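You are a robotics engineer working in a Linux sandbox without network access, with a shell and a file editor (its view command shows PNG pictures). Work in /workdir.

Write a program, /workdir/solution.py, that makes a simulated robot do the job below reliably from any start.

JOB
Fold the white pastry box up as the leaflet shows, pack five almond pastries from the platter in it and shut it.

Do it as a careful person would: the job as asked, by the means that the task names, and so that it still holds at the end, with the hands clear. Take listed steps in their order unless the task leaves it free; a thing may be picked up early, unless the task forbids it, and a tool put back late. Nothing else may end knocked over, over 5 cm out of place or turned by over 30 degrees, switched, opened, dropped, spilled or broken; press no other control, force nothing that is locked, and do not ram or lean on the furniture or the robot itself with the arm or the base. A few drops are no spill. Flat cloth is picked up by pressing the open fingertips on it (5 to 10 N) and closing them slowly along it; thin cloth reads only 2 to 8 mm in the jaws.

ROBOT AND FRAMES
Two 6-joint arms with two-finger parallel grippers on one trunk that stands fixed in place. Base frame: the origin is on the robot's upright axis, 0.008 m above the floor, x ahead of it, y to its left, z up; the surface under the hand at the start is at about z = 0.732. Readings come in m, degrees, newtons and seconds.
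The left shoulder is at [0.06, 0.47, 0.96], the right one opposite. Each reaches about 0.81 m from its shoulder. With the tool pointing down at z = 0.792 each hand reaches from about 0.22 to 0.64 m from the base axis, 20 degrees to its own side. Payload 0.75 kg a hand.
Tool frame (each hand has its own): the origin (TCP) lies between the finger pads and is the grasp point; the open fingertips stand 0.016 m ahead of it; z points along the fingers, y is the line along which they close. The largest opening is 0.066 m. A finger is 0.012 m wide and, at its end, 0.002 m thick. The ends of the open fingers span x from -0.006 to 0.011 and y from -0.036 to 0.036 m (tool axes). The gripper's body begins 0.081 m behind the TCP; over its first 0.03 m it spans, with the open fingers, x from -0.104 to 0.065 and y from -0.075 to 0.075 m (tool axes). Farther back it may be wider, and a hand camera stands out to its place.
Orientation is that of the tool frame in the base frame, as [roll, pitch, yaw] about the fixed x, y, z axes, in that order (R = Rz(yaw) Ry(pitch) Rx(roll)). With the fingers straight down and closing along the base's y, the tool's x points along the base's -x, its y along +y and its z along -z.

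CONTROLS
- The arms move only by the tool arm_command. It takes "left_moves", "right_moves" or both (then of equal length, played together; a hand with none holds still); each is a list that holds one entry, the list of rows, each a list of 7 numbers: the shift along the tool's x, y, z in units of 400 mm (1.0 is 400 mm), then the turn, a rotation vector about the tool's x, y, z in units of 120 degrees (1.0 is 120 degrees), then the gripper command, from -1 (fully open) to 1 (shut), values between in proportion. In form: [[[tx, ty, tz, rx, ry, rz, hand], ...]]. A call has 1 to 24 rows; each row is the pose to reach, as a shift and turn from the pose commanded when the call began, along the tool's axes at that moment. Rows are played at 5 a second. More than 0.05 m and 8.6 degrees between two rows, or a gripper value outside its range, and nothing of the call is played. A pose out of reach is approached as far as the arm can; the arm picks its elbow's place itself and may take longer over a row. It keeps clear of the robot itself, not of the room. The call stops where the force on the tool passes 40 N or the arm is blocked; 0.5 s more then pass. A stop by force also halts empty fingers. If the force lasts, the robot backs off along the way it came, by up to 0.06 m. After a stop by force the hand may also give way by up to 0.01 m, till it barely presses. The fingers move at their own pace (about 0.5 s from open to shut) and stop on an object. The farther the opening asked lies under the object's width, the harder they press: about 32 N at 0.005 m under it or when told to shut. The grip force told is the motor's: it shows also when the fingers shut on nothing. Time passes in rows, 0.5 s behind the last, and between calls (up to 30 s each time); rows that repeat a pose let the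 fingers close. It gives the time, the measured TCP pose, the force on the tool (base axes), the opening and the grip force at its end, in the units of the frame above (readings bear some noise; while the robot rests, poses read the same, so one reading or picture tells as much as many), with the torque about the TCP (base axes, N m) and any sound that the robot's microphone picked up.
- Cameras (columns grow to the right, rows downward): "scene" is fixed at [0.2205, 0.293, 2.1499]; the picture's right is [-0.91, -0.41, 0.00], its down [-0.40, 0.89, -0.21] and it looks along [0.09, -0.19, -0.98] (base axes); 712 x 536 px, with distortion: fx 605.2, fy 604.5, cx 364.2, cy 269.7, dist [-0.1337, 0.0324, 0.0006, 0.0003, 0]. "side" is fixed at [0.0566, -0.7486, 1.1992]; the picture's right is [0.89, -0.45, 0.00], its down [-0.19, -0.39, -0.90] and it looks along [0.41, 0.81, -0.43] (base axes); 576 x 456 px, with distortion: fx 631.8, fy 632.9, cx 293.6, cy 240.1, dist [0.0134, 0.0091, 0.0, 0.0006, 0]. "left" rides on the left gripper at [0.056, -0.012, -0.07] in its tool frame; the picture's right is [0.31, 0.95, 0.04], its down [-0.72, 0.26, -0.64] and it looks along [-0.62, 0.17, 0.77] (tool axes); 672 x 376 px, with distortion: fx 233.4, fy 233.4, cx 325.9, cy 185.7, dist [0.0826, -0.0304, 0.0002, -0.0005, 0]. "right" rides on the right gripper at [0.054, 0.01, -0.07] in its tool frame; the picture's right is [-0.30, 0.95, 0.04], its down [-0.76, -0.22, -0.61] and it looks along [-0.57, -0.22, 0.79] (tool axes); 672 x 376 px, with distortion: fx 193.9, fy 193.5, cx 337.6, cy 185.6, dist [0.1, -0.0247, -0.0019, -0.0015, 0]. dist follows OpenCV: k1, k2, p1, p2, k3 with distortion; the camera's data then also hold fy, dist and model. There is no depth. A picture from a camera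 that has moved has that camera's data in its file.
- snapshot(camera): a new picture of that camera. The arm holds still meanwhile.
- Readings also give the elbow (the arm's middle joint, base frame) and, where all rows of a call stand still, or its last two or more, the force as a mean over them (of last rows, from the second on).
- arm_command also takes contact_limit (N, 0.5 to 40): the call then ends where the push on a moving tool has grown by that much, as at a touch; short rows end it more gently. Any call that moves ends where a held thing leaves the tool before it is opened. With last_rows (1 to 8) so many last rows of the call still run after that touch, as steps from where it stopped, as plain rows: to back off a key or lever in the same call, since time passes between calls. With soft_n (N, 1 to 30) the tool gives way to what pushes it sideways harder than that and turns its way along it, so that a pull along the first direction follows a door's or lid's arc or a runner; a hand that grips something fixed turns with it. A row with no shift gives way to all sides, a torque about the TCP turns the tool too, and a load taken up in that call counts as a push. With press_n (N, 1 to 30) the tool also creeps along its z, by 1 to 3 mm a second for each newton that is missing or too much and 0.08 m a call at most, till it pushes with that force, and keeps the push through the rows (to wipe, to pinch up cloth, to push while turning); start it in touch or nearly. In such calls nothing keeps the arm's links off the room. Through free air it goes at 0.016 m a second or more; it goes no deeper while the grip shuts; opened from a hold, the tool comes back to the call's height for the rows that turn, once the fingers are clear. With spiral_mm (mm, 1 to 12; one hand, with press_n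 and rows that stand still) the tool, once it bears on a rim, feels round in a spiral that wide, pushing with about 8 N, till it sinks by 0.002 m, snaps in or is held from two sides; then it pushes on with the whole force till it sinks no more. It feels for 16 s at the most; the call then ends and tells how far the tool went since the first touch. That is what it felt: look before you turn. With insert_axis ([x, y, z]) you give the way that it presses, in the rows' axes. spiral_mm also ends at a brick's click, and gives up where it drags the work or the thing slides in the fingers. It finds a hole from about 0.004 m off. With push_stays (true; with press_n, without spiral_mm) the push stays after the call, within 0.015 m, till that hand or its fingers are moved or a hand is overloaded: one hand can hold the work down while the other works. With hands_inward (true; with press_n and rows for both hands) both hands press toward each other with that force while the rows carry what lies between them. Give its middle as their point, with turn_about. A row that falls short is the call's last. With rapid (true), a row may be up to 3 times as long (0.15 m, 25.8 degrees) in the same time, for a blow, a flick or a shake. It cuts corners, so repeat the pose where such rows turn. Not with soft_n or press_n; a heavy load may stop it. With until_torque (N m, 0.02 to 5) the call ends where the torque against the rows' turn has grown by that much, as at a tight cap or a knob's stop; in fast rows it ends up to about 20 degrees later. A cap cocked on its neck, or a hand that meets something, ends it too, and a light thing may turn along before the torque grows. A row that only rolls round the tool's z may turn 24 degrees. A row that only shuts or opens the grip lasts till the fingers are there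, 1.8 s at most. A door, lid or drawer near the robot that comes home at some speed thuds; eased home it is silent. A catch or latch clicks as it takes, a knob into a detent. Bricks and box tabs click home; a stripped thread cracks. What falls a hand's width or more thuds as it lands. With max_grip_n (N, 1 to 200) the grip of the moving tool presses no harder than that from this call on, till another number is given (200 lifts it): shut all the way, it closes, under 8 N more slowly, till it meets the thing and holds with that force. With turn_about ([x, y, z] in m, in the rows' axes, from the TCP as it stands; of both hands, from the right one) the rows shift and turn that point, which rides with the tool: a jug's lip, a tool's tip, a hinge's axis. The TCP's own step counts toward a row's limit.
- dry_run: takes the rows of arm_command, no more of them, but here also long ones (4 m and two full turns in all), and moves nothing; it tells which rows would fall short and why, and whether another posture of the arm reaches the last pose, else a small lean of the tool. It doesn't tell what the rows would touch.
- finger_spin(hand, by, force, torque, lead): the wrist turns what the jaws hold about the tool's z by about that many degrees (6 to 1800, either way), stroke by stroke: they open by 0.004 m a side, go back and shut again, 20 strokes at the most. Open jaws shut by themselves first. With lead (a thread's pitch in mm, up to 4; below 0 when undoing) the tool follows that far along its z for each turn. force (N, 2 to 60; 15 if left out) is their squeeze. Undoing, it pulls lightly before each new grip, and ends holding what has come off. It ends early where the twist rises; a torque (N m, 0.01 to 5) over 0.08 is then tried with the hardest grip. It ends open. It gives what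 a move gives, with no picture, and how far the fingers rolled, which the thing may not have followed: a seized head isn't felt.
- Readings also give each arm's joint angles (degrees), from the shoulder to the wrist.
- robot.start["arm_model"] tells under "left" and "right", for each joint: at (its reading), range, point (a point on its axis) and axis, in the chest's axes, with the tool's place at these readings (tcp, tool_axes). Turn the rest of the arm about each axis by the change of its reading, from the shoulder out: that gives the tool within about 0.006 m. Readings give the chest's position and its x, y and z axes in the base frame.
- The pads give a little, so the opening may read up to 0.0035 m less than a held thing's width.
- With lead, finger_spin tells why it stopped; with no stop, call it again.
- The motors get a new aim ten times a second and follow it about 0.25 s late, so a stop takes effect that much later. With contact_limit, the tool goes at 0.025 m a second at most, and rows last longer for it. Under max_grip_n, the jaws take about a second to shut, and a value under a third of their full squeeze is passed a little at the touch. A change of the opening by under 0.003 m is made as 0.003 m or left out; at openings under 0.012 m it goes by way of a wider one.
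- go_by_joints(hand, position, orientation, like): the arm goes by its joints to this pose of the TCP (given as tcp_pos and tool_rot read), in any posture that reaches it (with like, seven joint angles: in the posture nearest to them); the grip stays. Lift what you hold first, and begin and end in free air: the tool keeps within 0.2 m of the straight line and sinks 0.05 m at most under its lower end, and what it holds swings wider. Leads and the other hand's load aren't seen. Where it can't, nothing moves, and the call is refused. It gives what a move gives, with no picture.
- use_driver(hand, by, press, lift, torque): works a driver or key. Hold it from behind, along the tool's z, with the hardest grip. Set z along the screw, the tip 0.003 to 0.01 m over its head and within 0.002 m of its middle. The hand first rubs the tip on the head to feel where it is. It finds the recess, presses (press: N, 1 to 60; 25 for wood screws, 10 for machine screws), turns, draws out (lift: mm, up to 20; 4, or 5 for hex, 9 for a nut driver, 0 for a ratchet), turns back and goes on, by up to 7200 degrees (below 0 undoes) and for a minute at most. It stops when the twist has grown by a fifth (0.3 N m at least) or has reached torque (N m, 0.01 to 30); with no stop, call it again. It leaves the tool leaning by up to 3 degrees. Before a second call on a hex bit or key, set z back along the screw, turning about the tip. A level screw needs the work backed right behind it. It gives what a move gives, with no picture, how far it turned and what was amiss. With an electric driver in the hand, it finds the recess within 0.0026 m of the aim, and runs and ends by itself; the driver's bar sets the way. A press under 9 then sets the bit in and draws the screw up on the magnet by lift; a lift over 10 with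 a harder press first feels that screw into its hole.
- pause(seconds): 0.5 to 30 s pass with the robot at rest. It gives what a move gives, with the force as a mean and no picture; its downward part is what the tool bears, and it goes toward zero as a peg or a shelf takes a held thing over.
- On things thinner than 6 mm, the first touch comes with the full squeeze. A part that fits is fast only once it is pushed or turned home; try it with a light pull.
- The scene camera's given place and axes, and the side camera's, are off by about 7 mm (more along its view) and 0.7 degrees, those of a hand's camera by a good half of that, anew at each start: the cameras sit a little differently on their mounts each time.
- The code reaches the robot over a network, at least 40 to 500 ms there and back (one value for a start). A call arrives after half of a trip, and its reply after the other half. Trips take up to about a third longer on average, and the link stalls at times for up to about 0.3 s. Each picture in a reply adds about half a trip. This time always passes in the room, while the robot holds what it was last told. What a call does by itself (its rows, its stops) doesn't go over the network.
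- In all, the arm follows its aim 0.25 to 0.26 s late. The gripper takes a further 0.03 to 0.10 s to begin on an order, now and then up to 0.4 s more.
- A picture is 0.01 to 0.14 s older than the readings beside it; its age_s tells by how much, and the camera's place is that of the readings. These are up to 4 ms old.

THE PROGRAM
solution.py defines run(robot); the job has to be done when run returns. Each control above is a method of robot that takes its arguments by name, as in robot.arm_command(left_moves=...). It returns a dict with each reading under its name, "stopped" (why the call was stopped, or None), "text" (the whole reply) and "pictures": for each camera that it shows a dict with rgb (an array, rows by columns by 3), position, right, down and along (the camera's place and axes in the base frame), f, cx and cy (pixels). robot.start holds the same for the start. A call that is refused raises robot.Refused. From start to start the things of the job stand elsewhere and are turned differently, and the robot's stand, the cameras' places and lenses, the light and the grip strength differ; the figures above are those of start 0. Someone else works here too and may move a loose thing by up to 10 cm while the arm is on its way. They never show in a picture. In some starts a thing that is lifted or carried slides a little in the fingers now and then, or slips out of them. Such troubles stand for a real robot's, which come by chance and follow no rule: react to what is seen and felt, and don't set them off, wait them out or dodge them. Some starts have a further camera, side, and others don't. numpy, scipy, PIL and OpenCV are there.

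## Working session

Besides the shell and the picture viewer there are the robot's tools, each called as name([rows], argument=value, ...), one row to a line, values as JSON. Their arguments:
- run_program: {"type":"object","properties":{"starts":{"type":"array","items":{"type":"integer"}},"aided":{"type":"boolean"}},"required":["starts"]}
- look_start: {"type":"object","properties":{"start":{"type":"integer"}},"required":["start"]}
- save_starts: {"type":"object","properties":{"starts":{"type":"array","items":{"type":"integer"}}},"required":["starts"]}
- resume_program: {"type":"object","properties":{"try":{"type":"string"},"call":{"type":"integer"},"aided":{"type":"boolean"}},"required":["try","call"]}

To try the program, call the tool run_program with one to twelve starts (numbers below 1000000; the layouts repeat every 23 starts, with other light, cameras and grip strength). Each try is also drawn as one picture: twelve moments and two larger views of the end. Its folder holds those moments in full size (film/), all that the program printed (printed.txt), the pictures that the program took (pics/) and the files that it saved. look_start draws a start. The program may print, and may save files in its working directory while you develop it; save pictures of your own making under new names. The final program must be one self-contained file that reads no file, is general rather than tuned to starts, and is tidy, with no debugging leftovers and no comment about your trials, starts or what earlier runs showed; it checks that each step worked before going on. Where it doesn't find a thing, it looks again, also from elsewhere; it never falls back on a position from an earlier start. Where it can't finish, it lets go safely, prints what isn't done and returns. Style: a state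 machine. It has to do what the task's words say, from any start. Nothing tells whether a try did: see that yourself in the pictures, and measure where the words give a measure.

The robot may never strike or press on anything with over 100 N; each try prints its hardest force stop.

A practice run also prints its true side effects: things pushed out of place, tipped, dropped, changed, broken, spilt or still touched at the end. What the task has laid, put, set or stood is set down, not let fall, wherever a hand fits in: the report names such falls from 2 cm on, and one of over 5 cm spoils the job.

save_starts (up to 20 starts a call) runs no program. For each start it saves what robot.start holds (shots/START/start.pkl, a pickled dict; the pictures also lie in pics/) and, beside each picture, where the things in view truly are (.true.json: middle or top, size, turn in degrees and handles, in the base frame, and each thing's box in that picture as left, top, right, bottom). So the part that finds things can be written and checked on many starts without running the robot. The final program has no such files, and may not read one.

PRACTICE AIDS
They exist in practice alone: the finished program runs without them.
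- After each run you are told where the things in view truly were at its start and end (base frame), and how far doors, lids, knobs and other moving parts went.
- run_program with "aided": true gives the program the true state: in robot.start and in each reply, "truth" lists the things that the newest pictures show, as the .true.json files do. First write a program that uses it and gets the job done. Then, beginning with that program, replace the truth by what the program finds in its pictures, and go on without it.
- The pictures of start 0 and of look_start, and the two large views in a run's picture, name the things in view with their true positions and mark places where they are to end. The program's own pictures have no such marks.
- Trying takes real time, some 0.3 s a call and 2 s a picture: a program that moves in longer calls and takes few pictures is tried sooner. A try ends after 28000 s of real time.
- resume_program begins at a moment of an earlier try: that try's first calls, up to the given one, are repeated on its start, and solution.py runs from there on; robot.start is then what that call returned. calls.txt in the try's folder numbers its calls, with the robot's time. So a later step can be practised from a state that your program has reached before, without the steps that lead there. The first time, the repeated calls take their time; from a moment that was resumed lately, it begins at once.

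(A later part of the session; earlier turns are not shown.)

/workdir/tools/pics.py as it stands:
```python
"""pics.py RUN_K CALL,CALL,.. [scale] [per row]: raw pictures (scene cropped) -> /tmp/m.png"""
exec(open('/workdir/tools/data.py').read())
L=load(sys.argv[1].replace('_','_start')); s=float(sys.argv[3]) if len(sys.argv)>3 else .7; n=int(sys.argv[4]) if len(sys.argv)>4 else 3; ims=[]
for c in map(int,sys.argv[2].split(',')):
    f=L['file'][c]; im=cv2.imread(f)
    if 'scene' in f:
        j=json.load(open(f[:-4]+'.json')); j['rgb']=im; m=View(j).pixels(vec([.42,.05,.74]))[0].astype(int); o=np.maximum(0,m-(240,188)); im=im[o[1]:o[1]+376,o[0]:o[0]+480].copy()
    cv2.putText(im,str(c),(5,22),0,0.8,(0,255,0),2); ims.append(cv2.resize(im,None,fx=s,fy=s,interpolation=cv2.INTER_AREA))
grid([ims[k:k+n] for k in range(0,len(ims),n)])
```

```bash
cd /workdir && cat src/base.py src/kin.py src/arm.py
```

```text
import collections
import contextlib
import enum
import itertools
import re

import numpy as np
import cv2
from scipy import ndimage, optimize
from scipy.spatial.transform import Rotation

HANDS = ("left", "right")
TIP = 0.016
OPEN = 0.066
UP = np.array([0.0, 0.0, 1.0])
DOWN = np.diag([-1.0, 1.0, -1.0])


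def vec(*a):
    return np.array(a, float)


def unit(v):
    return v / np.linalg.norm(v)


def turn(axis, degrees):
    x, y, z = unit(np.asarray(axis, float))
    K, a = np.array([[0, -z, y], [z, 0, -x], [-y, x, 0]]), np.radians(degrees)[..., None, None]
    return np.eye(3) + np.sin(a) * K + (1 - np.cos(a)) * K @ K


def rotvec(R):
    return Rotation.from_matrix(R).as_rotvec(degrees=True)


def yaw_of(T):
    return np.degrees(np.arctan2(T[1, 0], T[0, 0]))


def frame(R=np.eye(3), p=(0, 0, 0)):
    T = np.zeros((*R.shape[:-2], 4, 4))
    T[..., :3, :3], T[..., :3, 3], T[..., 3, 3] = R, p, 1
    return T


def inv(T):
    return frame(T[:3, :3].T, -T[:3, :3].T @ T[:3, 3])


def apply(T, P):
    return np.asarray(P, float) @ T[:3, :3].T + T[:3, 3]


def about(point, axis, degrees):
    R = turn(axis, degrees)
    return frame(R, np.asarray(point) - R @ np.asarray(point))


def shift(*p):
    return frame(p=np.ravel(p))


def blend(A, B, t):
    R = A[:3, :3] @ Rotation.from_rotvec(t * rotvec(A[:3, :3].T @ B[:3, :3]), degrees=True).as_matrix()
    return frame(R, (1 - t) * A[:3, 3] + t * B[:3, 3])


def tool_axes(z, y):
    z = unit(np.asarray(z, float))
    y = unit(y - z * np.dot(y, z))
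    return np.column_stack([np.cross(y, z), y, z])


def sin(degrees):
    return np.sin(np.radians(degrees))


def cos(degrees):
    return np.cos(np.radians(degrees))


def motion(x):
    """A turn (rotation vector, degrees) and a shift (mm) as a frame."""
    return frame(Rotation.from_rotvec(x[:3], degrees=True).as_matrix(), np.asarray(x[3:]) / 1000)


def amounts(T):
    return np.r_[rotvec(T[:3, :3]), 1000 * T[:3, 3]]


class Chain:
    """Kinematics of one arm; poses are those of the point between the fingertips."""

    USED = [0, 1, 3, 4, 5, 6]

    def __init__(self, model, chest):
        self.at = np.array(model["at"])[self.USED]
        self.range = np.array(model["range"])[self.USED]
        points = apply(chest, model["point"])[self.USED]
        axes = (np.array(model["axis"]) @ chest[:3, :3].T)[self.USED]
        R = Rotation.from_matrix(np.array(model["tool_axes"]).T).as_matrix()
        tip = chest @ frame(R, model["tcp"]) @ shift(0, 0, TIP)
        undo, self.points, self.axes = np.eye(4), [], []
        for point, axis, angle in zip(points, axes, self.at):
            self.points.append(apply(undo, point))
            self.axes.append(np.round(undo[:3, :3] @ axis))
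            undo = undo @ about(point, axis, -angle)
        self.shoulder = points[1]
        upper = self.points[2] - self.points[1]
        self.upper, self.bend = np.linalg.norm(upper), np.arctan2(upper[0], upper[2])
        self.fore = np.linalg.norm(points[4] - points[2])
        self.hand = np.linalg.norm(tip[:3, 3] - points[4])
        self.home = frame(np.round((undo @ tip)[:3, :3]), (undo @ tip)[:3, 3])

    def links(self, q):
        """How each link has moved from the zero posture, for one posture or many."""
        T, out = np.eye(4), []
        for point, axis, angle in zip(self.points, self.axes, np.transpose(q)):
            T = T @ about(point, axis, angle)
            out.append(T)
        return out

    def forward(self, q):
        return self.links(q)[-1] @ self.home

    def jacobian(self, q):
        links = self.links(q)
        tip = (links[-1] @ self.home)[:3, 3]
        axes = np.array([T[:3, :3] @ a for T, a in zip(links, self.axes)])
        points = np.array([apply(T, p) for T, p in zip(links, self.points)])
        return np.vstack([np.cross(axes, tip - points).T, axes.T])

    def weight(self, q):
        """Rough torque of gravity on the shoulder and the elbow."""
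        links = self.links(q)
        elbow, wrist = apply(links[2], self.points[2]), apply(links[4], self.points[4])
        masses = ((0.8, (self.shoulder + 2 * elbow) / 3), (0.73, (elbow + wrist) / 2),
                  (0.8, apply(links[-1] @ self.home, [0, 0, -0.12])))
        out = links[0][:3, 0]
        return [9.81 * sum(m * (p - joint) @ out for m, p in masses[k:])
                for k, joint in enumerate((self.shoulder, elbow))]

    def inverse(self, T, near=None):
        """Joint angles for a pose, elbow up, or None if it is out of reach."""
        d = T[:3, 3] - self.hand * T[:3, 2] - self.shoulder
        a, b, c = self.upper, self.fore, np.linalg.norm(d)
        if not abs(a - b) < c < a + b:
            return None
        lean = np.arctan2(np.hypot(d[0], d[1]), d[2]) - np.arccos((a * a + c * c - b * b) / (2 * a * c))
        elbow = np.pi - np.arccos((a * a + b * b - c * c) / (2 * a * b))
        q = np.degrees([np.arctan2(d[1], d[0]) * self.axes[0][2], lean - self.bend, elbow + self.bend])
        M = (turn(self.axes[0], q[0]) @ turn(self.axes[1], q[1] + q[2])).T @ T[:3, :3] @ self.home[:3, :3].T
        roll, spin = np.arctan2(M[1, 2], M[0, 2]), np.arctan2(M[2, 1], -M[2, 0])
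        roll, pitch, spin = np.degrees([roll, np.arccos(np.clip(M[2, 2], -1, 1)), spin])
        signs = vec(self.axes[3][2], 1, self.axes[5][2])
        options = [np.r_[q, (signs * w + 180) % 360 - 180]
                   for w in ((roll, pitch, spin), (roll + 180, -pitch, spin + 180))]
        if near is None:
            return options[0]
        return min(options, key=lambda o: np.abs(o - near).max())




class Trouble(Exception):
    """A step did not work out."""


class Arm:
    """One arm: its calibration, its last command, its last reading, and the postures that the robot has barred."""

    STIFFNESS = vec(3.0, 4.0, 3.5, 2.0, 2.5, 0.5)
    HAND = vec([3, 3, -8, 8], [3, -3, -8, 8], [1, 9, -34, 14], [1, -9, -34, 14], [0, 13, -66, 21], [0, -13, -66, 21],
               [0, -57, -114, 28], [0, -25, -117, 30], [0, 25, -117, 30], [0, 57, -114, 28], [55, 0, -94, 22],
               [-86, 0, -128, 33], [-48, 0, -138, 22], [0, 0, -150, 36], [0, 0, -190, 32]) / 1000

    def __init__(self, name, start):
        self.name = name
        self.chain = Chain(start["arm_model"][name], frame(np.array(start["chest axes"]).T, start["chest position"]))
        self.offset, self.grasp, self.barred = np.zeros(6), np.eye(4), []
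        self.read(start)
        self.mount = self.told_mount = inv(self.chain.forward(self.q)) @ View(start["pictures"][name]).pose
        self.aim_gap = self.gap
        self.assume(self.q)

    def read(self, reply):
        R = Rotation.from_euler("xyz", reply[self.name + "_tool_rot"], degrees=True).as_matrix()
        angles = np.array(reply[self.name + "_joint angles"])[Chain.USED]
        q = self.chain.inverse(frame(R, reply[self.name + "_tcp_pos"]) @ shift(0, 0, TIP), angles)
        self.q = angles if q is None or np.abs(q - angles).max() > 1.5 else q
        self.gap = reply[self.name + "_finger_gap"]
        self.grip = reply[self.name + "_finger_force"]
        self.force = np.array(reply[self.name + "_ft_force"])

    def assume(self, q):
        """Take q as what the motors are now told."""
        self.told, self.wanted = q.copy(), self.q.copy()
        self.slack, self.trim = np.full(6, 0.5), np.zeros(6)
        self.aim, self.aim_push = self.tips, np.zeros(3)

    @property
    def pose(self):
        return self.chain.forward(self.q + self.offset)

    @property
    def tips(self):
        """The frame that the steps are planned in: between the fingertips, y closing, z going in."""
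        return self.pose @ inv(self.grasp)

    def tcp(self, q):
        """The tool's pose as the robot itself reckons it."""
        return self.chain.forward(q) @ shift(0, 0, -TIP)

    def angles(self, T):
        q = self.chain.inverse(T)
        return None if q is None else q - self.offset

    def margin(self, q):
        """Degrees to the nearest joint limit or to a stretched elbow or wrist; negative out of reach."""
        if q is None:
            return -90.0
        return min((q - self.chain.range[:, 0]).min(), (self.chain.range[:, 1] - q).min(), q[4] - 8, q[2] - 22)

    def is_barred(self, postures):
        return any((np.abs(postures - q).max(1) < 5).any() for q in self.barred)

    def balls(self, q, gap):
        """Balls (x, y, z, radius) that fill out the fingers (the first six), the hand and the forearm."""
        links = self.chain.links(np.asarray(q) + self.offset)
        hand = self.HAND + np.outer([1, -1] * 3 + [0] * (len(self.HAND) - 6), (0, gap / 2, 0, 0))
        parts = ((links[5] @ self.chain.home, hand),
                 (links[2], np.c_[np.linspace(self.chain.points[2], self.chain.points[4], 6), [0.045] * 6]))
        centres = np.concatenate([P[:, :3] @ T[..., :3, :3].swapaxes(-1, -2) + T[..., None, :3, 3] for T, P in parts], -2)
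        radii = np.concatenate([P[:, 3:] for _, P in parts])
        return np.concatenate([centres, np.broadcast_to(radii, (*centres.shape[:-1], 1))], -1)

    def lag(self, q):
        """How far friction leaves each joint off its command, going up and going down."""
        shoulder, elbow = self.chain.weight(q)
        return (vec(-0.15, 0.2, 0.25 * elbow - 0.85, -0.3, -0.3, -0.3),
                vec(0.15, 0.25 * shoulder + 0.55, 0.3 * elbow - 0.1, 0.3, 0.3, 0.3))

    def command(self, T, push):
        """Motor angles that bring the tool to T with the given push, allowing for friction."""
        q = self.angles(T @ self.grasp)
        if self.margin(q) < -4 or np.abs(q - self.wanted).max() > 90:
            self.assume(self.told)
            raise Trouble(f"a pose is out of the {self.name} arm's reach")
        self.slack = np.clip(self.slack - (q - self.wanted) / 0.12, 0, 1)
        rising, falling = self.lag(q)
        self.wanted, self.aim, self.aim_push = q, T, push
        load = self.chain.jacobian(q)[:3].T @ push / self.STIFFNESS
        slack = 0.5 + (self.slack - 0.5) * np.interp(-push[2], (0, 10), (1.0, 0.45))
        q = q - rising - slack * (falling - rising) + load + self.trim
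        return np.clip(q, self.chain.range[:, 0] + 0.5, self.chain.range[:, 1] - 0.5)


class Path:
    """Steps (pose, finger gap, push) for one arm, five a second."""

    def __init__(self, arm):
        self.arm, self.steps = arm, []

    @property
    def end(self):
        return self.steps[-1] if self.steps else (self.arm.aim, self.arm.aim_gap, self.arm.aim_push)

    def to(self, T=None, gap=None, push=None, step=0.035, degrees=7.0, rows=1):
        A, gap0, push0 = self.end
        T, gap = A if T is None else T, gap0 if gap is None else gap
        push = push0 if push is None else np.asarray(push, float) * np.ones(3)
        rows = int(np.ceil(max(rows, np.linalg.norm(T[:3, 3] - A[:3, 3]) / step,
                               np.linalg.norm(rotvec(A[:3, :3].T @ T[:3, :3])) / degrees)))
        for t in np.arange(1, rows + 1) / rows:
            self.steps.append((blend(A, T, t), gap0 + t * (gap - gap0), push0 + t * (push - push0)))
        return self


class Rig:
    """Both arms and the cameras."""

    def __init__(self, robot):
        self.robot = robot
        self.left, self.right = self.arms = [Arm(name, robot.start) for name in HANDS]
        self.heard = ""

    def take(self, reply):
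        for arm in self.arms:
            arm.read(reply)
        self.heard += " ".join(line for line in reply["text"].split("\n") if line.startswith("heard"))
        return reply

    def rows(self, arm, goals):
        """Rows that take the arm through these motor angles and finger gaps."""
        home, rows = inv(arm.tcp(arm.told)), []
        for goal in goals:
            D = home @ arm.tcp(goal[:6])
            rows.append([*(D[:3, 3] / 0.4).tolist(), *(rotvec(D[:3, :3]) / 120).tolist(),
                         float(np.clip(1 - 2 * goal[6] / OPEN, -1, 1))])
        arm.told, arm.aim_gap = goals[-1, :6], goals[-1, 6]
        return [rows]

    def filled(self, arms, goals):
        """The goals, with more between those that are over a row apart."""
        out = [np.array([np.r_[arm.told, arm.aim_gap] for arm in arms])]
        for goal in goals:
            steps = [amounts(inv(arm.tcp(a[:6])) @ arm.tcp(b[:6])) for arm, a, b in zip(arms, out[-1], goal)]
            parts = max(max(np.linalg.norm(step[:3]) / 7.8, np.linalg.norm(step[3:]) / 46) for step in steps)
            out.extend(np.linspace(out[-1], goal, int(parts) + 2)[1:])
        return np.array(out[1:])

    def play(self, *paths, **options):
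        """Play the paths together, and go on where what is between the fingers gives way."""
        arms, count = [path.arm for path in paths], max(len(path.steps) for path in paths)
        steps = zip(*(path.steps + [path.end] * (count - len(path.steps)) for path in paths))
        goals = np.array([[np.r_[arm.command(T, push), gap] for arm, (T, gap, push) in zip(arms, step)] for step in steps])
        while len(goals):
            goals, done = self.filled(arms, goals), 24
            moves = {arm.name + "_moves": self.rows(arm, goals[:done, k]) for k, arm in enumerate(arms)}
            try:
                reply = self.take(self.robot.arm_command(**moves, **options))
                amiss = "an arm fell short of its aim" if "out of reach" in reply["text"] else reply["stopped"]
            except self.robot.Refused as refusal:
                amiss = str(refusal)
            if amiss and "left the tool" in amiss:
                row = re.search(r"in row (\d+)", amiss)
                done = int(row.group(1)) if row else done
                for arm in arms:
                    arm.told = arm.q
            elif amiss:
                for arm in arms:
                    arm.assume(arm.q)
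                    arm.barred += [arm.q] * ("fell short" in amiss)
                raise Trouble(amiss)
            goals = goals[done:]

    def jump(self, arm, q):
        """Go straight to these joint angles, which also makes the command known exactly.

        The robot would take a way of its own if the tool strayed far from a straight line, so wide swings go in parts.
        """
        way = arm.tcp(np.linspace(arm.q, q, 20))[:, :3, 3]
        stray = np.linalg.norm(np.cross(way - way[0], unit(way[-1] - way[0] + 1e-6)), axis=1).max()
        if stray > 0.16 or way[:, 2].min() < way[[0, -1], 2].min() - 0.04:
            for part in ((arm.q + q) / 2, q):
                self.jump(arm, part)
            return
        told = q - np.where(q > arm.q, *arm.lag(q))
        tcp = arm.tcp(told)
        try:
            reply = self.take(self.robot.go_by_joints(
                hand=arm.name, position=tcp[:3, 3].tolist(), like=np.insert(told, 2, 0).tolist(),
                orientation=Rotation.from_matrix(tcp[:3, :3]).as_euler("xyz", degrees=True).tolist()))
        except self.robot.Refused:
            return self.glide(arm, q)
        arm.assume(arm.q if reply["stopped"] else told)
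        if reply["stopped"]:
            raise Trouble(str(reply["stopped"]))

    def glide(self, arm, q):
        """Go straight to these joint angles by rows; they stay barred if that fails."""
        arm.barred.append(q)
        path = Path(arm)
        for posture in np.linspace(arm.q, q, int(np.abs(q - arm.q).max() / 5) + 2):
            path.to(arm.chain.forward(posture + arm.offset) @ inv(arm.grasp), push=0)
        self.play(path)
        arm.barred.pop()
```

```bash
cd /workdir && cat src/job.py src/dev.py; python3 tools/pics.py 071_43 141,142,143,150 0.9 2; sed -n 130,152p runs/071_start43/calls.txt | cut -c1-200; tail -15 runs/071_start43/out.txt | cut -c1-260
```

```text
class State(enum.Enum):
    """The steps of the job, each with the number of turns that it may take."""

    SURVEY = ("finding the flat box", 4)
    SIDES = ("folding the sides up", 45)
    EARS = ("folding the ears in", 24)
    FRONT = ("raising the front wall", 10)
    CREASE = ("bending the inner wall", 10)
    LOCK = ("locking the inner wall", 24)
    WINGS = ("folding the wings and the flap", 20)
    LID = ("raising the lid", 16)
    PACK = ("packing the pastries", 24)
    SHUT = ("shutting the box", 14)
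    DONE = ("", 1)


class Job(Packer):
    """The state machine. In each turn, a state does the next thing that the box is seen to lack, or hands on."""

    def __init__(self, robot):
        super().__init__(robot)
        self.state, self.turns, self.presses = State.SURVEY, collections.Counter(), 0

    def run(self):
        try:
            while self.state is not State.DONE and self.turns[self.state] < self.state.value[1] and self.turn():
                self.turns[self.state] += 1
        finally:
            self.let_go(self.right, self.left)
            self.attempt(self.park, *self.arms)
            if self.state is not State.DONE:
                print("Not done:", ", ".join(state.value[0] for state in list(State)[list(State).index(self.state):-1]))

    def turn(self):
        """One turn of the present state, and a look at what came of it; tells whether the job can go on."""
        drags = self.drags
        following = self.attempt(getattr(self, "on_" + self.state.name.lower() + "_state"))
        self.drags *= self.drags > drags
        self.state = following or self.state
        return following or self.state is State.SURVEY or any(self.attempt(look) for look in (self.watch, self.search, self.search))

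    def attempt(self, action, *arguments):
        """The result of the action, or None if the box had to be moved first or something went wrong."""
        try:
            return action(*arguments)
        except Cramped as cramped:
            self.attempt(self.drag, *cramped.args)
        except Trouble as trouble:
            print(f"While {self.state.value[0]}: {trouble}")
            self.let_go(self.right, self.left)

    def on_survey_state(self):
        self.calibrate()
        return State.SIDES

    def on_sides_state(self):
        angles = self.box.angles
        sides = [side for side in ("near", "far") if angles[side + " side"] < (80 if self.strokes[side + " side"] < 2 else 74)
                 or not self.strokes[side + " side"]]
        if self.box.reversed and len(sides) < 2:
            return self.turn_round(max(self.box.standing_sides, key=angles.get))
        for side in sorted(sides, key=lambda side: angles[side + " side"] + angles[side + " back ear"] < 10):
            wall, ear = side + " side", side + " back ear"
            try:
                if angles[wall] > 12:
                    return self.press_over(wall) if angles[wall] > 60 else self.turn_up(wall, 139, 0 if angles[wall] < 45 else -12)
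                return self.raise_by_ear(side) if angles[ear] > 10 else self.lift_ear(ear)
            except Stuck:
                continue
        if min(angles["near side"], angles["far side"]) < 74:
            raise Stuck("there is no room for the hand")
        return State.EARS

    def on_ears_state(self):
        for name in ("far back ear", "near back ear", "near front ear", "far front ear"):
            if self.box.angles[name] < 74:
                return self.twist_ear(name)
        return State.FRONT

    def on_front_state(self):
        return self.raise_front() if self.box.angles["front"] < 30 else State.CREASE

    def on_crease_state(self):
        return self.crease_front() if self.box.angles["rim"] + self.box.angles["inner"] < 42 else State.LOCK

    def on_lock_state(self):
        if not self.box.locked:
            self.heard, self.presses = "", 0
            return self.lock_front()
        if self.presses >= (1 if self.heard.count("click") >= 2 else 3):
            return State.WINGS
        self.seat_front()
        self.presses += 1

    def on_wings_state(self):
        angles = self.box.angles
        strokes = [(name, *rest) for name, least, *rest in (("far wing", 45, 140, 3), ("near wing", 45, 140, 3), ("flap", 40, 98, 1))
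                   if angles[name] < least]
        if strokes:
            return self.fold_lid(strokes)
        for name in ("near wing", "far wing"):
            if self.strokes[name] < (3 if angles[name] < 87 else 1):
                return self.press_over(name)
        return State.LID

    def on_lid_state(self):
        if self.box.angles["back"] > 34:
            return State.PACK
        if self.box.angles["back"] > 12:
            return self.stand_lid()
        raising, shutting = self.plan_raising(), self.plan_shutting()
        for tasks in ([*self.plan_packing(), *raising, *shutting], [*raising, *shutting], raising):
            try:
                self.make_room(*tasks)
            except Stuck:
                continue
            return self.lift_lid()
        raise Stuck("there is no room for the hands")

    def on_pack_state(self):
        self.find_pastries()
        full = sum(map(self.packed, self.pastries)) == PASTRIES
        if full and not self.pulled.any():
            return State.SHUT
        if not full:
            with contextlib.suppress(Stuck):
                self.make_room(*self.plan_packing())
        platter = self.things.pop()
        try:
            self.move_platter(-self.pulled) if full else self.pack_one()
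        finally:
            self.things.append(platter)

    def on_shut_state(self):
        return self.shut_lid() if self.box.angles["back"] + self.box.angles["lid"] < 172 else State.DONE


def run(robot):
    Job(robot).run()


import pickle, json, time, traceback
np.set_printoptions(precision=4, suppress=True, linewidth=160)
_out = open('out.txt', 'w')
def P(*a): print(*a, file=_out, flush=True)
def I(x): return ','.join(str(int(round(v))) for v in x)
def mm(x): return (np.asarray(x) * 1000).round(1)

class Spy:
    def __init__(s, robot):
        s.r = robot; s.start = robot.start; s.Refused = robot.Refused; s.n = 0; s.T = {}; s.all = []; s.upd(robot.start)
    def upd(s, o):
        s.o = {**s.__dict__.get("o", {}), **o}; s.now = {}; s.all = o.get('truth') or []
        for t in s.all:
            if 'box' in t['name']: s.T[t['name'][17:]] = t; s.now[t['name'][17:]] = t
        for k, t in list(s.now.items()):
            side = k.split(' ')[0] + ' side'
            if k.endswith('ear') and side not in s.now and '' in s.T:
                a = np.array(t['axis']); a = a * np.sign(a[2] + 1e-9); y = s.T['']['yaw']
                if a[2] > .1: s.T[side] = dict(now=float(np.degrees(np.arctan2(a[2], (a[0] * cos(y) + a[1] * sin(y)) * (1 if 'right' in k else -1)))))
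    def __getattr__(s, name):
        def f(**kw):
            o = getattr(s.r, name)(**kw); s.n += 1; s.upd(o)
            extra = [l for l in o['text'].split('\n') if l and not l.startswith(('stops so', 'time_s', 'left_', 'right_', 'chest', 'left joints', 'right joints'))]
            if extra and name != 'snapshot': P('   !', s.n, *extra)
            return o
        return f
    def box(s):
        t = s.T['']; yaw = t['yaw']
        if 'left side' in s.now and 'right side' in s.now:
            d = np.array(s.now['right side']['pivot']) - s.now['left side']['pivot']; yaw = np.degrees(np.arctan2(d[1], d[0]))
        return frame(turn(UP, yaw), t['centre'])
    def angles(s):
        last = s.__dict__.setdefault('last', {}); new = {k: t['now'] for k, t in sorted(s.T.items()) if abs(t.get('now', 0) - last.get(k, 0)) > 1.4}; last.update(new)
        return ' '.join(f"{''.join(w[0] for w in k.split())}={a:.0f}" for k, a in new.items())
    def say(s, tag, B, *arms):
        b = s.T.get(''); bs = f"B{I(s.box()[:3,3]*1000)} {b['yaw']:.0f}/{b['tilt']}" if b else ''
        P(f'{s.n:3d} {tag}', *[f"{a.name[0]}{I((inv(B)@a.tips)[:3,3]*1000)} e{I(B[:3,:3].T@(a.tips[:3,3]-a.aim[:3,3])*1000)} F{I(a.force)} g{a.gap*1000:.0f}/{a.grip:.0f}" for a in arms],
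          bs * (bs != s.__dict__.get('bs')), s.angles()); s.bs = bs

def D6(x): return frame(Rotation.from_rotvec(x[:3], degrees=True).as_matrix(), np.array(x[3:]) / 1000)

NAMES = {'front wall': 'front', 'wall top': 'rim', 'inner wall': 'inner', 'back wall': 'back', 'lid': 'lid', 'lid flap': 'flap'}
for _a, _b in (('left', 'near'), ('right', 'far')):
    for _c, _d in (('side', 'side'), ('front ear', 'front ear'), ('back ear', 'back ear'), ('lid wing', 'wing')): NAMES[f'{_a} {_c}'] = f'{_b} {_d}'
def true_box(s, z=None):
    box = Box(s.box(), {NAMES[k]: t['now'] for k, t in s.T.items() if k in NAMES})
    A = [(apply(inv(box.pose), box.crease(NAMES[k])[:3, 3]), t['pivot']) for k, t in s.now.items() if k in NAMES] + [(np.zeros(3), s.T['']['centre'])]
    if len(A) > 3:
        a, b = (np.array([complex(*x[i][:2]) for x in A]) for i in (0, 1))
        r = ((b - b.mean()) * (a - a.mean()).conj()).sum(); r /= abs(r); c = b.mean() - r * a.mean()
        box.pose = frame(turn(UP, np.degrees(np.angle(r))), (c.real, c.imag, box.pose[2, 3]))
    if z and s.T['']['centre'][2] > z + .006:
        a, b = (np.array([x[i] for x in A]) for i in (0, 1)); R = Rotation.align_vectors(b - b.mean(0), a - a.mean(0))[0].as_matrix()
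        box.pose = frame(R, b.mean(0) - R @ a.mean(0))
    elif z: box.pose[2, 3] = z
    return box
130 299.6 s arm_command
131 300.2 s snapshot
132 300.9 s snapshot
133 301.6 s snapshot
134 310.0 s go_by_joints
135 312.4 s go_by_joints
136 315.9 s go_by_joints
137 316.5 s snapshot
138 320.6 s arm_command
139 326.4 s arm_command
140 329.2 s arm_command
141 329.8 s snapshot
142 330.4 s snapshot
143 331.1 s snapshot
144 337.3 s arm_command
145 340.8 s arm_command
146 343.6 s go_by_joints
147 346.0 s go_by_joints
148 348.3 s go_by_joints
149 350.2 s arm_command
150 350.8 s snapshot
151 351.4 s snapshot
152 352.1 s snapshot
125 more l-73,-3,18 e-1,-3,1 F6,-1,25 g4/13  
133 see m0.009 B315,305 -157 ns=88 nfe=-31 nbe=-31 fs=18
133 t300 >> turn_round near side
turning 0.74 ['446,281,764', '499,125,1005', '450,194,1005', '366,209,1005', '296,161,1005', '281,77,1005'] 431,172,749 12
140 up l-181,119,255 e-2,-1,0 F-17,6,-7 g2/33  
143 peek  
   ! 145 stopped in row 13 (left hand): the force on the tool passed its limit at 40 N (the readings are from after the stop); the commanded pose is now the measured one
While folding the sides up: stopped in row 13 (left hand): the force on the tool passed its limit at 40 N (the readings are from after the stop); the commanded pose is now the measured one
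152 see m0.335 B315,305 -157
While folding the sides up: the box doesn't look as it should
165 see m0.259 B182,401 -137
While folding the sides up: the box doesn't look as it should
178 see m0.245 B179,405 -137
While folding the sides up: the box doesn't look as it should
Not done: folding the sides up, folding the ears in, raising the front wall, bending the inner wall, locking the inner wall, folding the wings and the flap, raising the lid, packing the pastries, shutting the box
```

View /tmp/m.png

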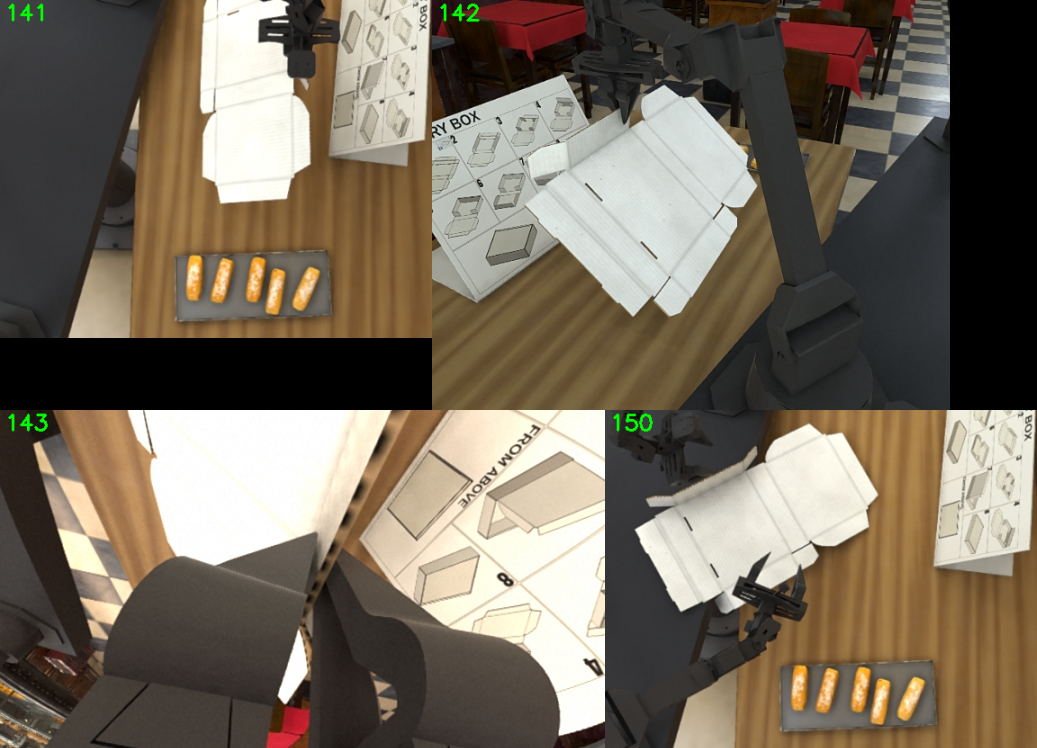

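```bash
cd /workdir && cat exp/common.py exp/all.py; cat tools/rs.py; cat src/watch.py
```

```text
print = lambda *a, **k: __builtins__['print'](*a, **(k or dict(file=_out, flush=True))) if isinstance(__builtins__, dict) else __builtins__.print(*a, **(k or dict(file=_out, flush=True)))
def logged(f):
    def g(x, *a, **k):
        P(f'{x.s.n:3d} t{x.s.o.get("time_s",0):.0f} >>', f.__name__, *[v if isinstance(v, str) else f'{I(v[:2,3]*1000)}/{rotvec(v[:3,:3])[2]:.0f}' for v in (a[:1] if f.__name__ != 'drag' else [a[2], a[1] or '']) if isinstance(v, str) or isinstance(v, np.ndarray) and v.ndim == 2]); x.last = f.__name__ + ' ' + (a[0] if a and isinstance(a[0], str) else '')
        return f(x, *a, **k)
    return g
def freeze(o): return ('obj', type(o).__name__, {k: freeze(v) for k, v in o.__dict__.items() if k != 'view' and (k == 'top' or getattr(v, 'size', 0) < 5000)}) if hasattr(o, '__dict__') else o
def thaw(f):
    if not (isinstance(f, tuple) and len(f) == 3 and isinstance(f[0], str)): return f
    o = object.__new__(globals()[f[1]]); o.__dict__.update({k: thaw(v) for k, v in f[2].items()}); return o
class X(Job):
    def __init__(x, robot):
        x.s = Spy(robot); x.log = []; x.last = ''; x.views = []; x.bias = np.eye(4); x.misfit = 0; x.mock = 'Mock' in str(robot)
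        if 'arm_model' not in robot.start or not all(c in robot.start.get('pictures', {}) for c in ('scene', *HANDS)):
            x.s.start = dict(robot.start); x.s.start['arm_model'] = MODEL
            x.s.start['pictures'] = {h: x.s.snapshot(camera=h)['pictures'][h] for h in ('scene', *HANDS)}
        if x.mock: Crust.__init__ = lambda *a: None; Crust.refit = lambda s, ps: (ps, [True] * 5)
        super().__init__(x.s); x.L = x.left; x.R = x.right
        if robot.start['time_s'] > 1: x.restore()
    def restore(x):
        import base64, zlib
        p = x.lenses['scene'].pose[:3, 3]; L = min(pickle.loads(zlib.decompress(base64.b64decode(STATES))), key=lambda L: 1e4 * np.abs(L['eye'] - p).max() + abs(L['time'] - x.s.r.start['time_s'])); e = L['entry']
        for k in ('origin', 'table', 'things', 'leaflet', 'platter', 'scene_mount', 'bias'): setattr(x, k, L[k])
        x.windows = {h: cv2.resize(w.astype(np.float32), (672, 376)) for h, w in L['windows'].items()}
        for a, c in zip(x.arms, L['arms']): a.offset, a.mount, a.told_mount = c; a.assume(a.q)
        for k, c in L['palettes'].items(): x.palettes[k] = Palette.__new__(Palette); x.palettes[k].wood, x.palettes[k].card = c
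        x.backdrop = thaw(L['backdrop']); x.backdrop.things = x.things; x.box = Box(*e['fit']); x.seen = dict(x.box.angles); x.state = State[e['state']] if e['state'] != 'SURVEY' else State.SIDES
        x.heard, x.presses, x.pastries = e['heard'], e['presses'], [Pastry(p) for p in e['pastries']]; x.strokes.update(e.get('strokes', {})); x.frozen = L['backdrop']; x.attempt(x.watch)
    def look(x, camera):
        if x.mock and x.things: return None
        v = super().look(camera); v.camera = camera; v.call = x.s.n; v.truth = x.s.all; x.views = (x.views + [v])[-4:]; return v
    def calibrate(x):
        if x.mock:
            x.park(*x.arms); x.find_blank(); x.J = about(x.box.pose[:3, 3], UP, x.s.r.J[2]) @ shift(*x.s.r.J[:2], 0); D = x.J @ true_box(x.s).pose @ inv(x.box.pose); x.box = Box(x.J @ true_box(x.s).pose); x.origin = x.box.pose; x.table = x.origin[2, 3] - HALF; x.things = [(u @ inv(D), a, b) for u, a, b in x.things]; x.leaflet = x.things[:-1]; x.platter = (D @ x.platter[0], x.platter[1]); x.backdrop.bears = lambda p, f=x.backdrop.bears: f(apply(inv(D), np.c_[p, [x.table] * len(p)])[:, :2])
            w = np.zeros((376, 672), np.float32); w[5:150, 5:-5] = 1; w[150:-5, 300:400] = 1; x.windows = dict(left=w, right=w); return
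        super().calibrate()
        if AIDED: x.bias = true_box(x.s).pose @ inv(x.box.pose); P('calib error', amounts(inv(true_box(x.s).pose) @ x.box.pose).round(1)[2:])
        x.views = []; x.frozen = freeze(x.backdrop); x.dump('calib', x.box)
    def dump(x, kind, guess, **more):
        x.log.append(dict(call=x.s.n, state=x.state.name, last=x.last, kind=kind, guess=(guess.pose, dict(guess.angles)), fit=(x.box.pose, dict(x.box.angles)), heard=x.heard, strokes=dict(x.strokes), time=x.s.o.get('time_s', 0), presses=x.presses, gap=x.R.gap, platter=x.platter,
                          pastries=[p.pose for p in x.pastries], views=[(v.camera, v.call, v.pose, v.truth) for v in x.views], tips=[a.tips for a in x.arms], **more)); x.views = []
        pickle.dump(dict(log=x.log, frozen=x.frozen, eye=x.lenses['scene'].pose[:3, 3], origin=x.origin, table=x.table, things=x.things, leaflet=x.leaflet, platter=x.platter, scene_mount=x.scene_mount, bias=x.bias, windows={k: (w[::8, ::8] > .5) for k, w in x.windows.items()},
                         palettes={k: (p.wood, p.card) for k, p in x.palettes.items()}, arms=[(a.offset, a.mount, a.told_mount) for a in x.arms]), open('log.pkl', 'wb'))
    def track(x, views):
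        if x.mock: return
        guess, seen, now, more = x.box.bent({}), dict(x.seen), {}, {}
        try: super().track(views)
        finally:
            S = lambda n: ''.join(w[0] for w in n.split()) if ' ' in n else n
            if AIDED:
                for v in views: x.s.upd(dict(truth=v.truth)); now.update(x.s.now)
                x.s.upd(dict(truth=list(now.values()))); box = true_box(x.s, (x.bias @ x.origin)[2, 3]); fresh = [NAMES[k] for k in now if k in NAMES]
                fresh += [n.split()[0] + ' side' for n in fresh if n.endswith('ear') and box.angles[n.split()[0] + ' side'] > 7]
                more = dict(box=(inv(x.bias) @ box.pose, {n: (box if n in fresh else x.box).angles[n] for n in PANELS}), fresh=fresh)
                x.note(f'see m{x.misfit:.3f} d{I(amounts(inv(box.pose) @ x.bias @ x.box.pose)[2:5])}' + ''.join(f' {S(n)}{x.box.angles[n] - box.angles[n]:+.0f}' for n in set(fresh) if abs(x.box.angles[n] - box.angles[n]) > 4.5))
            else: P(f'{x.s.n:3d} see m{x.misfit:.3f} B{I(x.box.pose[:2, 3] * 1000)} {rotvec(x.box.pose[:3, :3])[2]:.0f}', *[f'{S(n)}={a:.0f}' for n, a in x.box.angles.items() if abs(a - seen[n]) > 3])
            x.views = views; x.dump('track', guess, seen=seen, misfit=x.misfit, **more)
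    def confirm(x):
        if x.mock: return
        x.views = []
        try: return super().confirm()
        finally: v = x.views; x.dump('confirm', x.box); x.views = v if x.state.name == 'PACK' and np.abs(x.R.q - x.PARK).max() < 9 else []
    def compare(x, kind):
        T = [t for v in x.views for t in v.truth if t['name'] == 'almond pastry']; out = []
        for p in x.pastries:
            t = min(T, key=lambda t: np.linalg.norm(t['centre'] - p.pose[:3, 3]), default=None); D = t and inv(frame(turn(UP, t['yaw']), t['centre'])) @ x.bias @ p.pose
            out.append(I(mm(apply(inv(x.box.pose), p.pose[:3, 3]))[:2]) + (f"({I(mm(D[:2, 3]))}/{(rotvec(D[:3, :3])[2] + 90) % 180 - 90:.0f}{'T%d' % t['tilt'] * (t['tilt'] > 4)})" if t and np.abs(D[:2, 3]).max() < .025 else ''))
        P(f'{x.s.n:3d} {kind}', len(x.views), *out); x.dump(kind, x.box)
    def find_pastries(x):
        if x.mock: x.park(*x.arms); x.pastries = x.pastries or [Pastry(x.J @ frame(turn(UP, t['yaw']), t['centre'])) for t in x.s.r.pastries]; return
        super().find_pastries(); x.compare('pastries')
    def move_pastry(x, task):
        x.views = x.views[-1:]; x.mock or x.compare('hover'); super().move_pastry(task)
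    def note(x, tag, *arms):
        if tag == 'carried' and not x.mock: x.views = []; x.look(arms[0].name); x.dump('carried', x.box)
        if (not x.mock or 'slot' in tag) and not tag.startswith('sight ['): x.s.say(tag, x.box.pose, *arms)
    def play(x, *paths, **k):
        try: super().play(*paths, **k)
        except Trouble as t:
            if 'a pose is out' in str(t):
                for p in paths:
                    qs = [p.arm.angles(s[0] @ p.arm.grasp) for s in p.steps]; P('   reach', [f'{f.name}:{f.lineno}' for f in traceback.extract_stack()[-3:-1]], I(p.arm.q), [q is not None and I(q) for q in qs[::4]][-4:])
            raise
    def peek(x):
        for c in ('scene', 'side', 'left') * (not x.mock):
            with contextlib.suppress(Exception): x.s.snapshot(camera=c)
        x.note('peek')
    def go(x, tag, *paths, **k): x.play(*paths, **k); x.note(tag, *[p.arm for p in paths])
for _n in 'lift_ear raise_by_ear turn_up twist_ear drag turn_round raise_front crease_front lock_front seat_front take_front fold_aloft press_over lift_lid stand_lid move_platter move_pastry shut_lid'.split(): setattr(X, _n, logged(getattr(X, _n)))

def run(robot):
    global AIDED; AIDED = 'truth' in robot.start
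    try: x = X(robot); x.mock and setattr(robot, "x", x); main(x)
    except Exception: P(traceback.format_exc()[-900:])
def main(x): x.run()
"""rs.py RUN:CALL ... -> exp/state.py (embedded states for resume_program); prints the call to resume at (last look at or before CALL)"""
import sys,pickle,zlib,base64
out=[]
for a in sys.argv[1:]:
    run,call=a.split(':'); run=run.replace('_','_start') if 'start' not in run else run
    L=pickle.load(open(f'/workdir/runs/{run}/log.pkl','rb')); e=[e for e in L.pop('log') if e['call']<=int(call) and e['kind'] in('track','calib')][-1]
    c=L['frozen'][2]['chart'][2]; [c.pop(k) for k in list(c) if getattr(c[k],'size',0)>5000]
    L.update(entry=e,time=e['time'],backdrop=L.pop('frozen')); out.append(L); print(run,e['call'],e['state'])
open('/workdir/exp/state.py','w').write('STATES = %r\n'%base64.b64encode(zlib.compress(pickle.dumps(out))).decode())


class Watcher(Mover):
    """Finds the things, calibrates the arms and the cameras on the flat blank, and keeps track of the box."""

    ARM_SPREAD = vec(1.5, 0.6, 0.6, 3, 3, 3, 0.4, 0.4, 0.4, 4, 4, 8)

    def __init__(self, robot):
        super().__init__(robot)
        self.scene_mount, self.palettes, self.platter, self.leaflet = np.eye(4), {}, None, []
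        self.origin, self.windows = None, {}
        self.lenses = {camera: View(robot.start["pictures"][camera]) for camera in ("scene", *HANDS)}

    def look(self, camera):
        view = View(self.robot.snapshot(camera=camera)["pictures"][camera])
        if camera in HANDS:
            arm = self.arms[HANDS.index(camera)]
            view.posture = arm.chain.inverse(view.pose @ inv(arm.told_mount), arm.q)
            view.pose = arm.chain.forward(view.posture + arm.offset) @ arm.mount
        else:
            view.pose = view.pose @ self.scene_mount
        view.palette, view.backdrop = self.palettes.get(camera), self.backdrop
        if view.palette is None:
            chart = around(view, self.box, 0.08, 0.005) if self.box else Map(
                view, shift(0, 0, self.table), (0.25, -0.35), (0.62, 0.55), 0.005)
            view.palette = Palette(chart.rgb)
        return view

    def sighting(self, arm, target, heading, slope, distance, roll, lift=0.3):
        """Joint angles that show the target in the part of the hand's picture that the fingers leave free."""
        sight = tool_axes(arm.mount[:3, 2] - lift * arm.mount[:3, 1], vec(0, 1, 0))
        R = turn(UP, heading) @ turn((0, 1, 0), slope - 90) @ DOWN @ turn(UP, roll)
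        return arm.angles(frame(R, target - distance * R[:, 2]) @ inv(frame(sight, arm.mount[:3, 3])))

    def find_blank(self):
        """Look over the table for the flat blank and what stands round it; gives the view."""
        self.park(*self.arms)
        view = self.look("scene")
        options = []
        for guess in (shift(0.42, 0.15, self.table), frame(turn(UP, 180), (0.42, 0.3, self.table))):
            rough = search_box(view, Box(guess), 0.25, range(-88, 89, 4)).pose
            x, _, fitting, plain = align(lambda x: Box(rough @ motion([0, 0, *x])), [view], vec(3, 10, 10, 10), (6, 3, 2))
            options.append((fitting, plain, rough @ motion([0, 0, *x])))
        fitting, plain, pose = max(options, key=lambda option: option[0])
        if fitting < max(150, 0.7 * plain):
            raise Trouble("the flat box is not to be seen")
        self.box, self.palettes["scene"] = Box(pose), view.palette
        self.survey(view)
        return view

    def survey(self, view):
        self.origin, self.table = self.box.pose, self.box.pose[2, 3] - HALF
        self.leaflet = find_leaflet(view, self.box)
        self.locate_platter(view)
        self.backdrop = Backdrop(view, self.box, self.things)

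    def locate_platter(self, view):
        platter = find_platter(view, self.table)
        if platter is None:
            raise Trouble("the platter is not to be seen")
        self.platter = pose, half = platter
        self.things[:] = self.leaflet + [block(pose, (*-half, -0.006), (*half, 0.024))]

    def sight_blank(self, view, box, radii):
        """The blank's pose in the camera's frame and the weights of that measurement, or None."""
        guess = inv(view.pose) @ box.pose
        x, information, fitting, plain = align(lambda x: Box(view.pose @ motion(x) @ guess), [view],
                                               vec(4, 4, 4, 20, 20, 20), radii)
        if fitting < max(50, 0.75 * plain):
            return None
        covariance = np.linalg.inv(information + 1e-4 * np.eye(6)) + np.diag(vec(0.05, 0.05, 0.05, 0.3, 0.3, 0.3) ** 2)
        return motion(x) @ guess, np.linalg.cholesky(np.linalg.inv(covariance)).T

    def survey_postures(self, arm, count):
        """Postures, as unlike each other as can be, from which the hand's camera sees the blank."""
        random, options = np.random.default_rng(0), []
        for _ in range(3000):
            target = apply(self.box.pose, random.uniform((-0.08, -0.14, 0), (0.08, 0.12, 0)) + (0, 0.17 * self.box.reversed, 0))
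            q = self.sighting(arm, target, *random.uniform((-180, 40, 0.22, -50), (180, 80, 0.36, 50)))
            if arm.margin(q) > 12 and len(options) < 120:
                T, balls = arm.chain.forward(q), arm.balls(q, OPEN)
                if T[2, 2] < -0.6 and T[2, 3] > self.table + 0.09 and clearance(balls, self.BODY + self.things) > 0.045:
                    options.append((T[2, 3], q))
        if len(options) < count:
            raise Trouble(f"the {arm.name} hand can't get a view of the box")
        postures, scale = np.array([q for _, q in sorted(options, key=lambda option: -option[0])]), vec(2, 2, 1.5, 1.5, 1.5, 0.6)
        chosen = [postures[0]]
        while len(chosen) < count:
            chosen.append(postures[np.linalg.norm((postures[:, None] - chosen) * scale, axis=2).min(1).argmax()])
        for k in range(1, count):
            chosen[k:] = sorted(chosen[k:], key=lambda q: np.abs(q - chosen[k - 1]).max())
        return chosen

    def adjust(self, sights, x):
        """Fit the joints' offsets, the cameras' mounts and the blank's pose to all sights; gives the misfit of each."""
        def misfit(x):
            blank, parts = self.origin @ motion([0, 0, *x[24:]]), dict(zip(self.arms, x[:24].reshape(2, 2, 6)))
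            out = []
            for arm, view, seen, weights in sights:
                camera = arm.chain.forward(view.posture + parts[arm][0]) @ arm.told_mount @ motion(parts[arm][1])
                out.append(weights @ amounts(inv(camera) @ blank @ inv(seen)))
            return np.concatenate(out)

        for _ in range(2):
            x[:] = refit(misfit, x, np.r_[self.ARM_SPREAD, self.ARM_SPREAD, 2, 25, 25, 25], 30, 2)[0]
        for arm, (offset, mount) in zip(self.arms, x[:24].reshape(2, 2, 6)):
            arm.offset, arm.mount = offset, arm.told_mount @ motion(mount)
        self.box = Box(self.origin @ motion([0, 0, *x[24:]]))
        return np.abs(misfit(x)).reshape(-1, 6).max(1)

    def calibrate(self):
        """Look at the blank from many postures, to learn where the fingers and the cameras truly are."""
        scene, sights = self.find_blank(), []
        before, x = self.box, np.zeros(28)
        for arm in self.arms:
            for q in self.survey_postures(arm, 12):
                self.travel(arm, q)
                self.take(self.robot.pause(seconds=0.5))
                view = self.look(arm.name)
                rough = sum(sight[0] is arm for sight in sights) < 4
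                seen = None if rough else self.sight_blank(view, self.box, (8, 5, 3, 2))
                seen = seen or self.sight_blank(view, search_box(view, self.box, 0.07, range(-9, 10, 3)), (20, 12, 8, 5, 3, 2))
                if seen:
                    sights.append((arm, view, *seen))
                    misfits = self.adjust(sights, x)
                self.note('sight %s' % (seen and misfits.round(1)[-3:]))
            self.park(arm)
        for arm in self.arms:
            good = [sight[1] for k, sight in enumerate(sights) if sight[0] is arm and misfits[k] < 5]
            if len(good) < 7:
                raise Trouble(f"the {arm.name} hand's views of the box don't agree")
            self.palettes[arm.name] = Palette(np.vstack([around(view, self.box, 0.08, 0.01).rgb for view in good]))
            lit = self.palettes[arm.name].bright(np.max([view.rgb for view in good], 0)) > 0.5
            self.windows[arm.name] = cv2.blur(np.pad(lit[3:-3, 3:-3], 3).astype(np.float32), (15, 15))
        self.scene_mount = self.scene_mount @ self.scene_error(scene, before)
        calibrated = self.box.pose
        view = self.find_blank()
        if np.abs(amounts(inv(calibrated) @ self.box.pose)[2:5]).max() > 1.5:
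            raise Trouble("the box was moved while it was being looked at")
        self.box = Box(calibrated)
        self.survey(view)

    def scene_error(self, view, box):
        """The least change of the scene camera's pose that puts the blank, seen as `box`, where the arms found it."""
        seen = self.sight_blank(view, box, (3, 2, 2))
        if seen is None:
            raise Trouble("the flat box is not to be seen")

        def misfit(x):
            error = amounts(inv(view.pose @ motion(x)) @ self.box.pose @ inv(seen[0]))
            return np.r_[5 * seen[1] @ error, x / (0.7, 0.7, 0.7, 7, 7, 14)]

        return motion(optimize.least_squares(misfit, np.zeros(6)).x)

    def lookout(self, arm):
        """Bring the hand to where its camera sees the box from the side and leaves the scene camera's view free."""
        points, lens, eye = self.box.rim()[::5], self.lenses[arm.name], self.lenses["scene"].pose[:3, 3]
        middle, beside, blocks = points.mean(0), self.aside(arm), self.box.blocks() + self.doubts()
        facing = yaw_of(self.box.pose) + 180 * self.box.reversed + (-15 if arm is self.left else 75)

        def worth(q):
            if arm.margin(q) < 10 or q[2] > 142 or arm.is_barred([q]):
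                return -9.0
            lens.pose, balls = arm.chain.forward(q + arm.offset) @ arm.mount, arm.balls(q, arm.gap)
            shown = sample(self.windows[arm.name], lens.pixels(points)) * ~hidden(points, lens.pose[:3, 3], beside)
            best = middle - 0.3 * vec(cos(45) * cos(facing), cos(45) * sin(facing), -sin(45))
            return (1.5 * shown.mean() - hidden(points, eye, balls + (0, 0, 0, 0.01)).mean()
                    - 1.5 * np.linalg.norm(lens.pose[:3, 3] - best) - np.abs(q - arm.q).max() / 3000)

        options = [self.sighting(arm, middle, facing + swing, *rest) for swing, *rest in itertools.product(
            range(-45, 46, 15), (38, 48, 58), (0.3, 0.37), (-160, -50, -20, 0, 20, 50, 160), (0.15, 0.45))]
        for q in sorted(options, key=worth, reverse=True):
            if self.ease(arm, [q], arm.gap, blocks, True, beside) == 1:
                if worth(q) > worth(arm.q) + 0.08:
                    self.travel(arm, q)
                return

    def see(self, *arms):
        """Look at the box from above and with these hands, and bring its model up to date."""
        for arm in arms:
            self.lookout(arm)
        self.play(*(Path(arm).to(arm.tips, OPEN, rows=2).to(rows=2) for arm in arms), max_grip_n=200)
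        self.track([self.look(camera) for camera in ["scene"] + [arm.name for arm in arms]])

    def watch(self):
        self.see(*self.arms)
        return True

    def search(self):
        """Look for the box farther afield, at first with the arms out of the way."""
        self.let_go(*self.arms)
        self.park(*self.arms)
        view = self.look("scene")
        boxes = [search_box(view, box, 0.3, range(-60, 61, 4)) for box in self.guesses()]
        evidence = Evidence(view, boxes)
        self.box = max(boxes, key=lambda box: evidence.score(box.frames()))
        return self.watch()

    def track(self, views):
        """Fit the box to the views, of which the first is from above."""
        boxes = [box if box.tipped else search_box(views[0], box, 0.14, range(-30, 31, 3)) for box in self.guesses()]
        boxes += [guess for guess, box in zip(self.guesses(), boxes) if np.linalg.norm((guess.pose - box.pose)[:, 3]) > 0.012]
        evidence = [Evidence(view, boxes) for view in views]
        box = Tracker(evidence, boxes[0]).solve(boxes)
        self.misfit = evidence[0].misfit(box)
        if evidence[0].misfit(box) > 0.08:
            raise Trouble("the box doesn't look as it should")
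        self.box, self.seen = box, dict(box.angles)

    def approach(self, task, alone=True):
        """Bring the hand to its task, and make sure that the box has stayed where it was."""
        path = super().approach(task, alone)
        if not (task.partner or self.engaged(self.other(task.arm))):
            self.confirm()
        return path

    def confirm(self):
        """A view from above that shows the box still in its place."""
        view = self.look("scene")
        found = search_box(view, self.box, 0.12, range(-18, 19, 3))
        evidence = Evidence(view, [self.box, found])
        if evidence.score(found.frames()) > evidence.score(self.box.frames()) + 1200:
            raise Trouble("the box has been moved")
        return view
```

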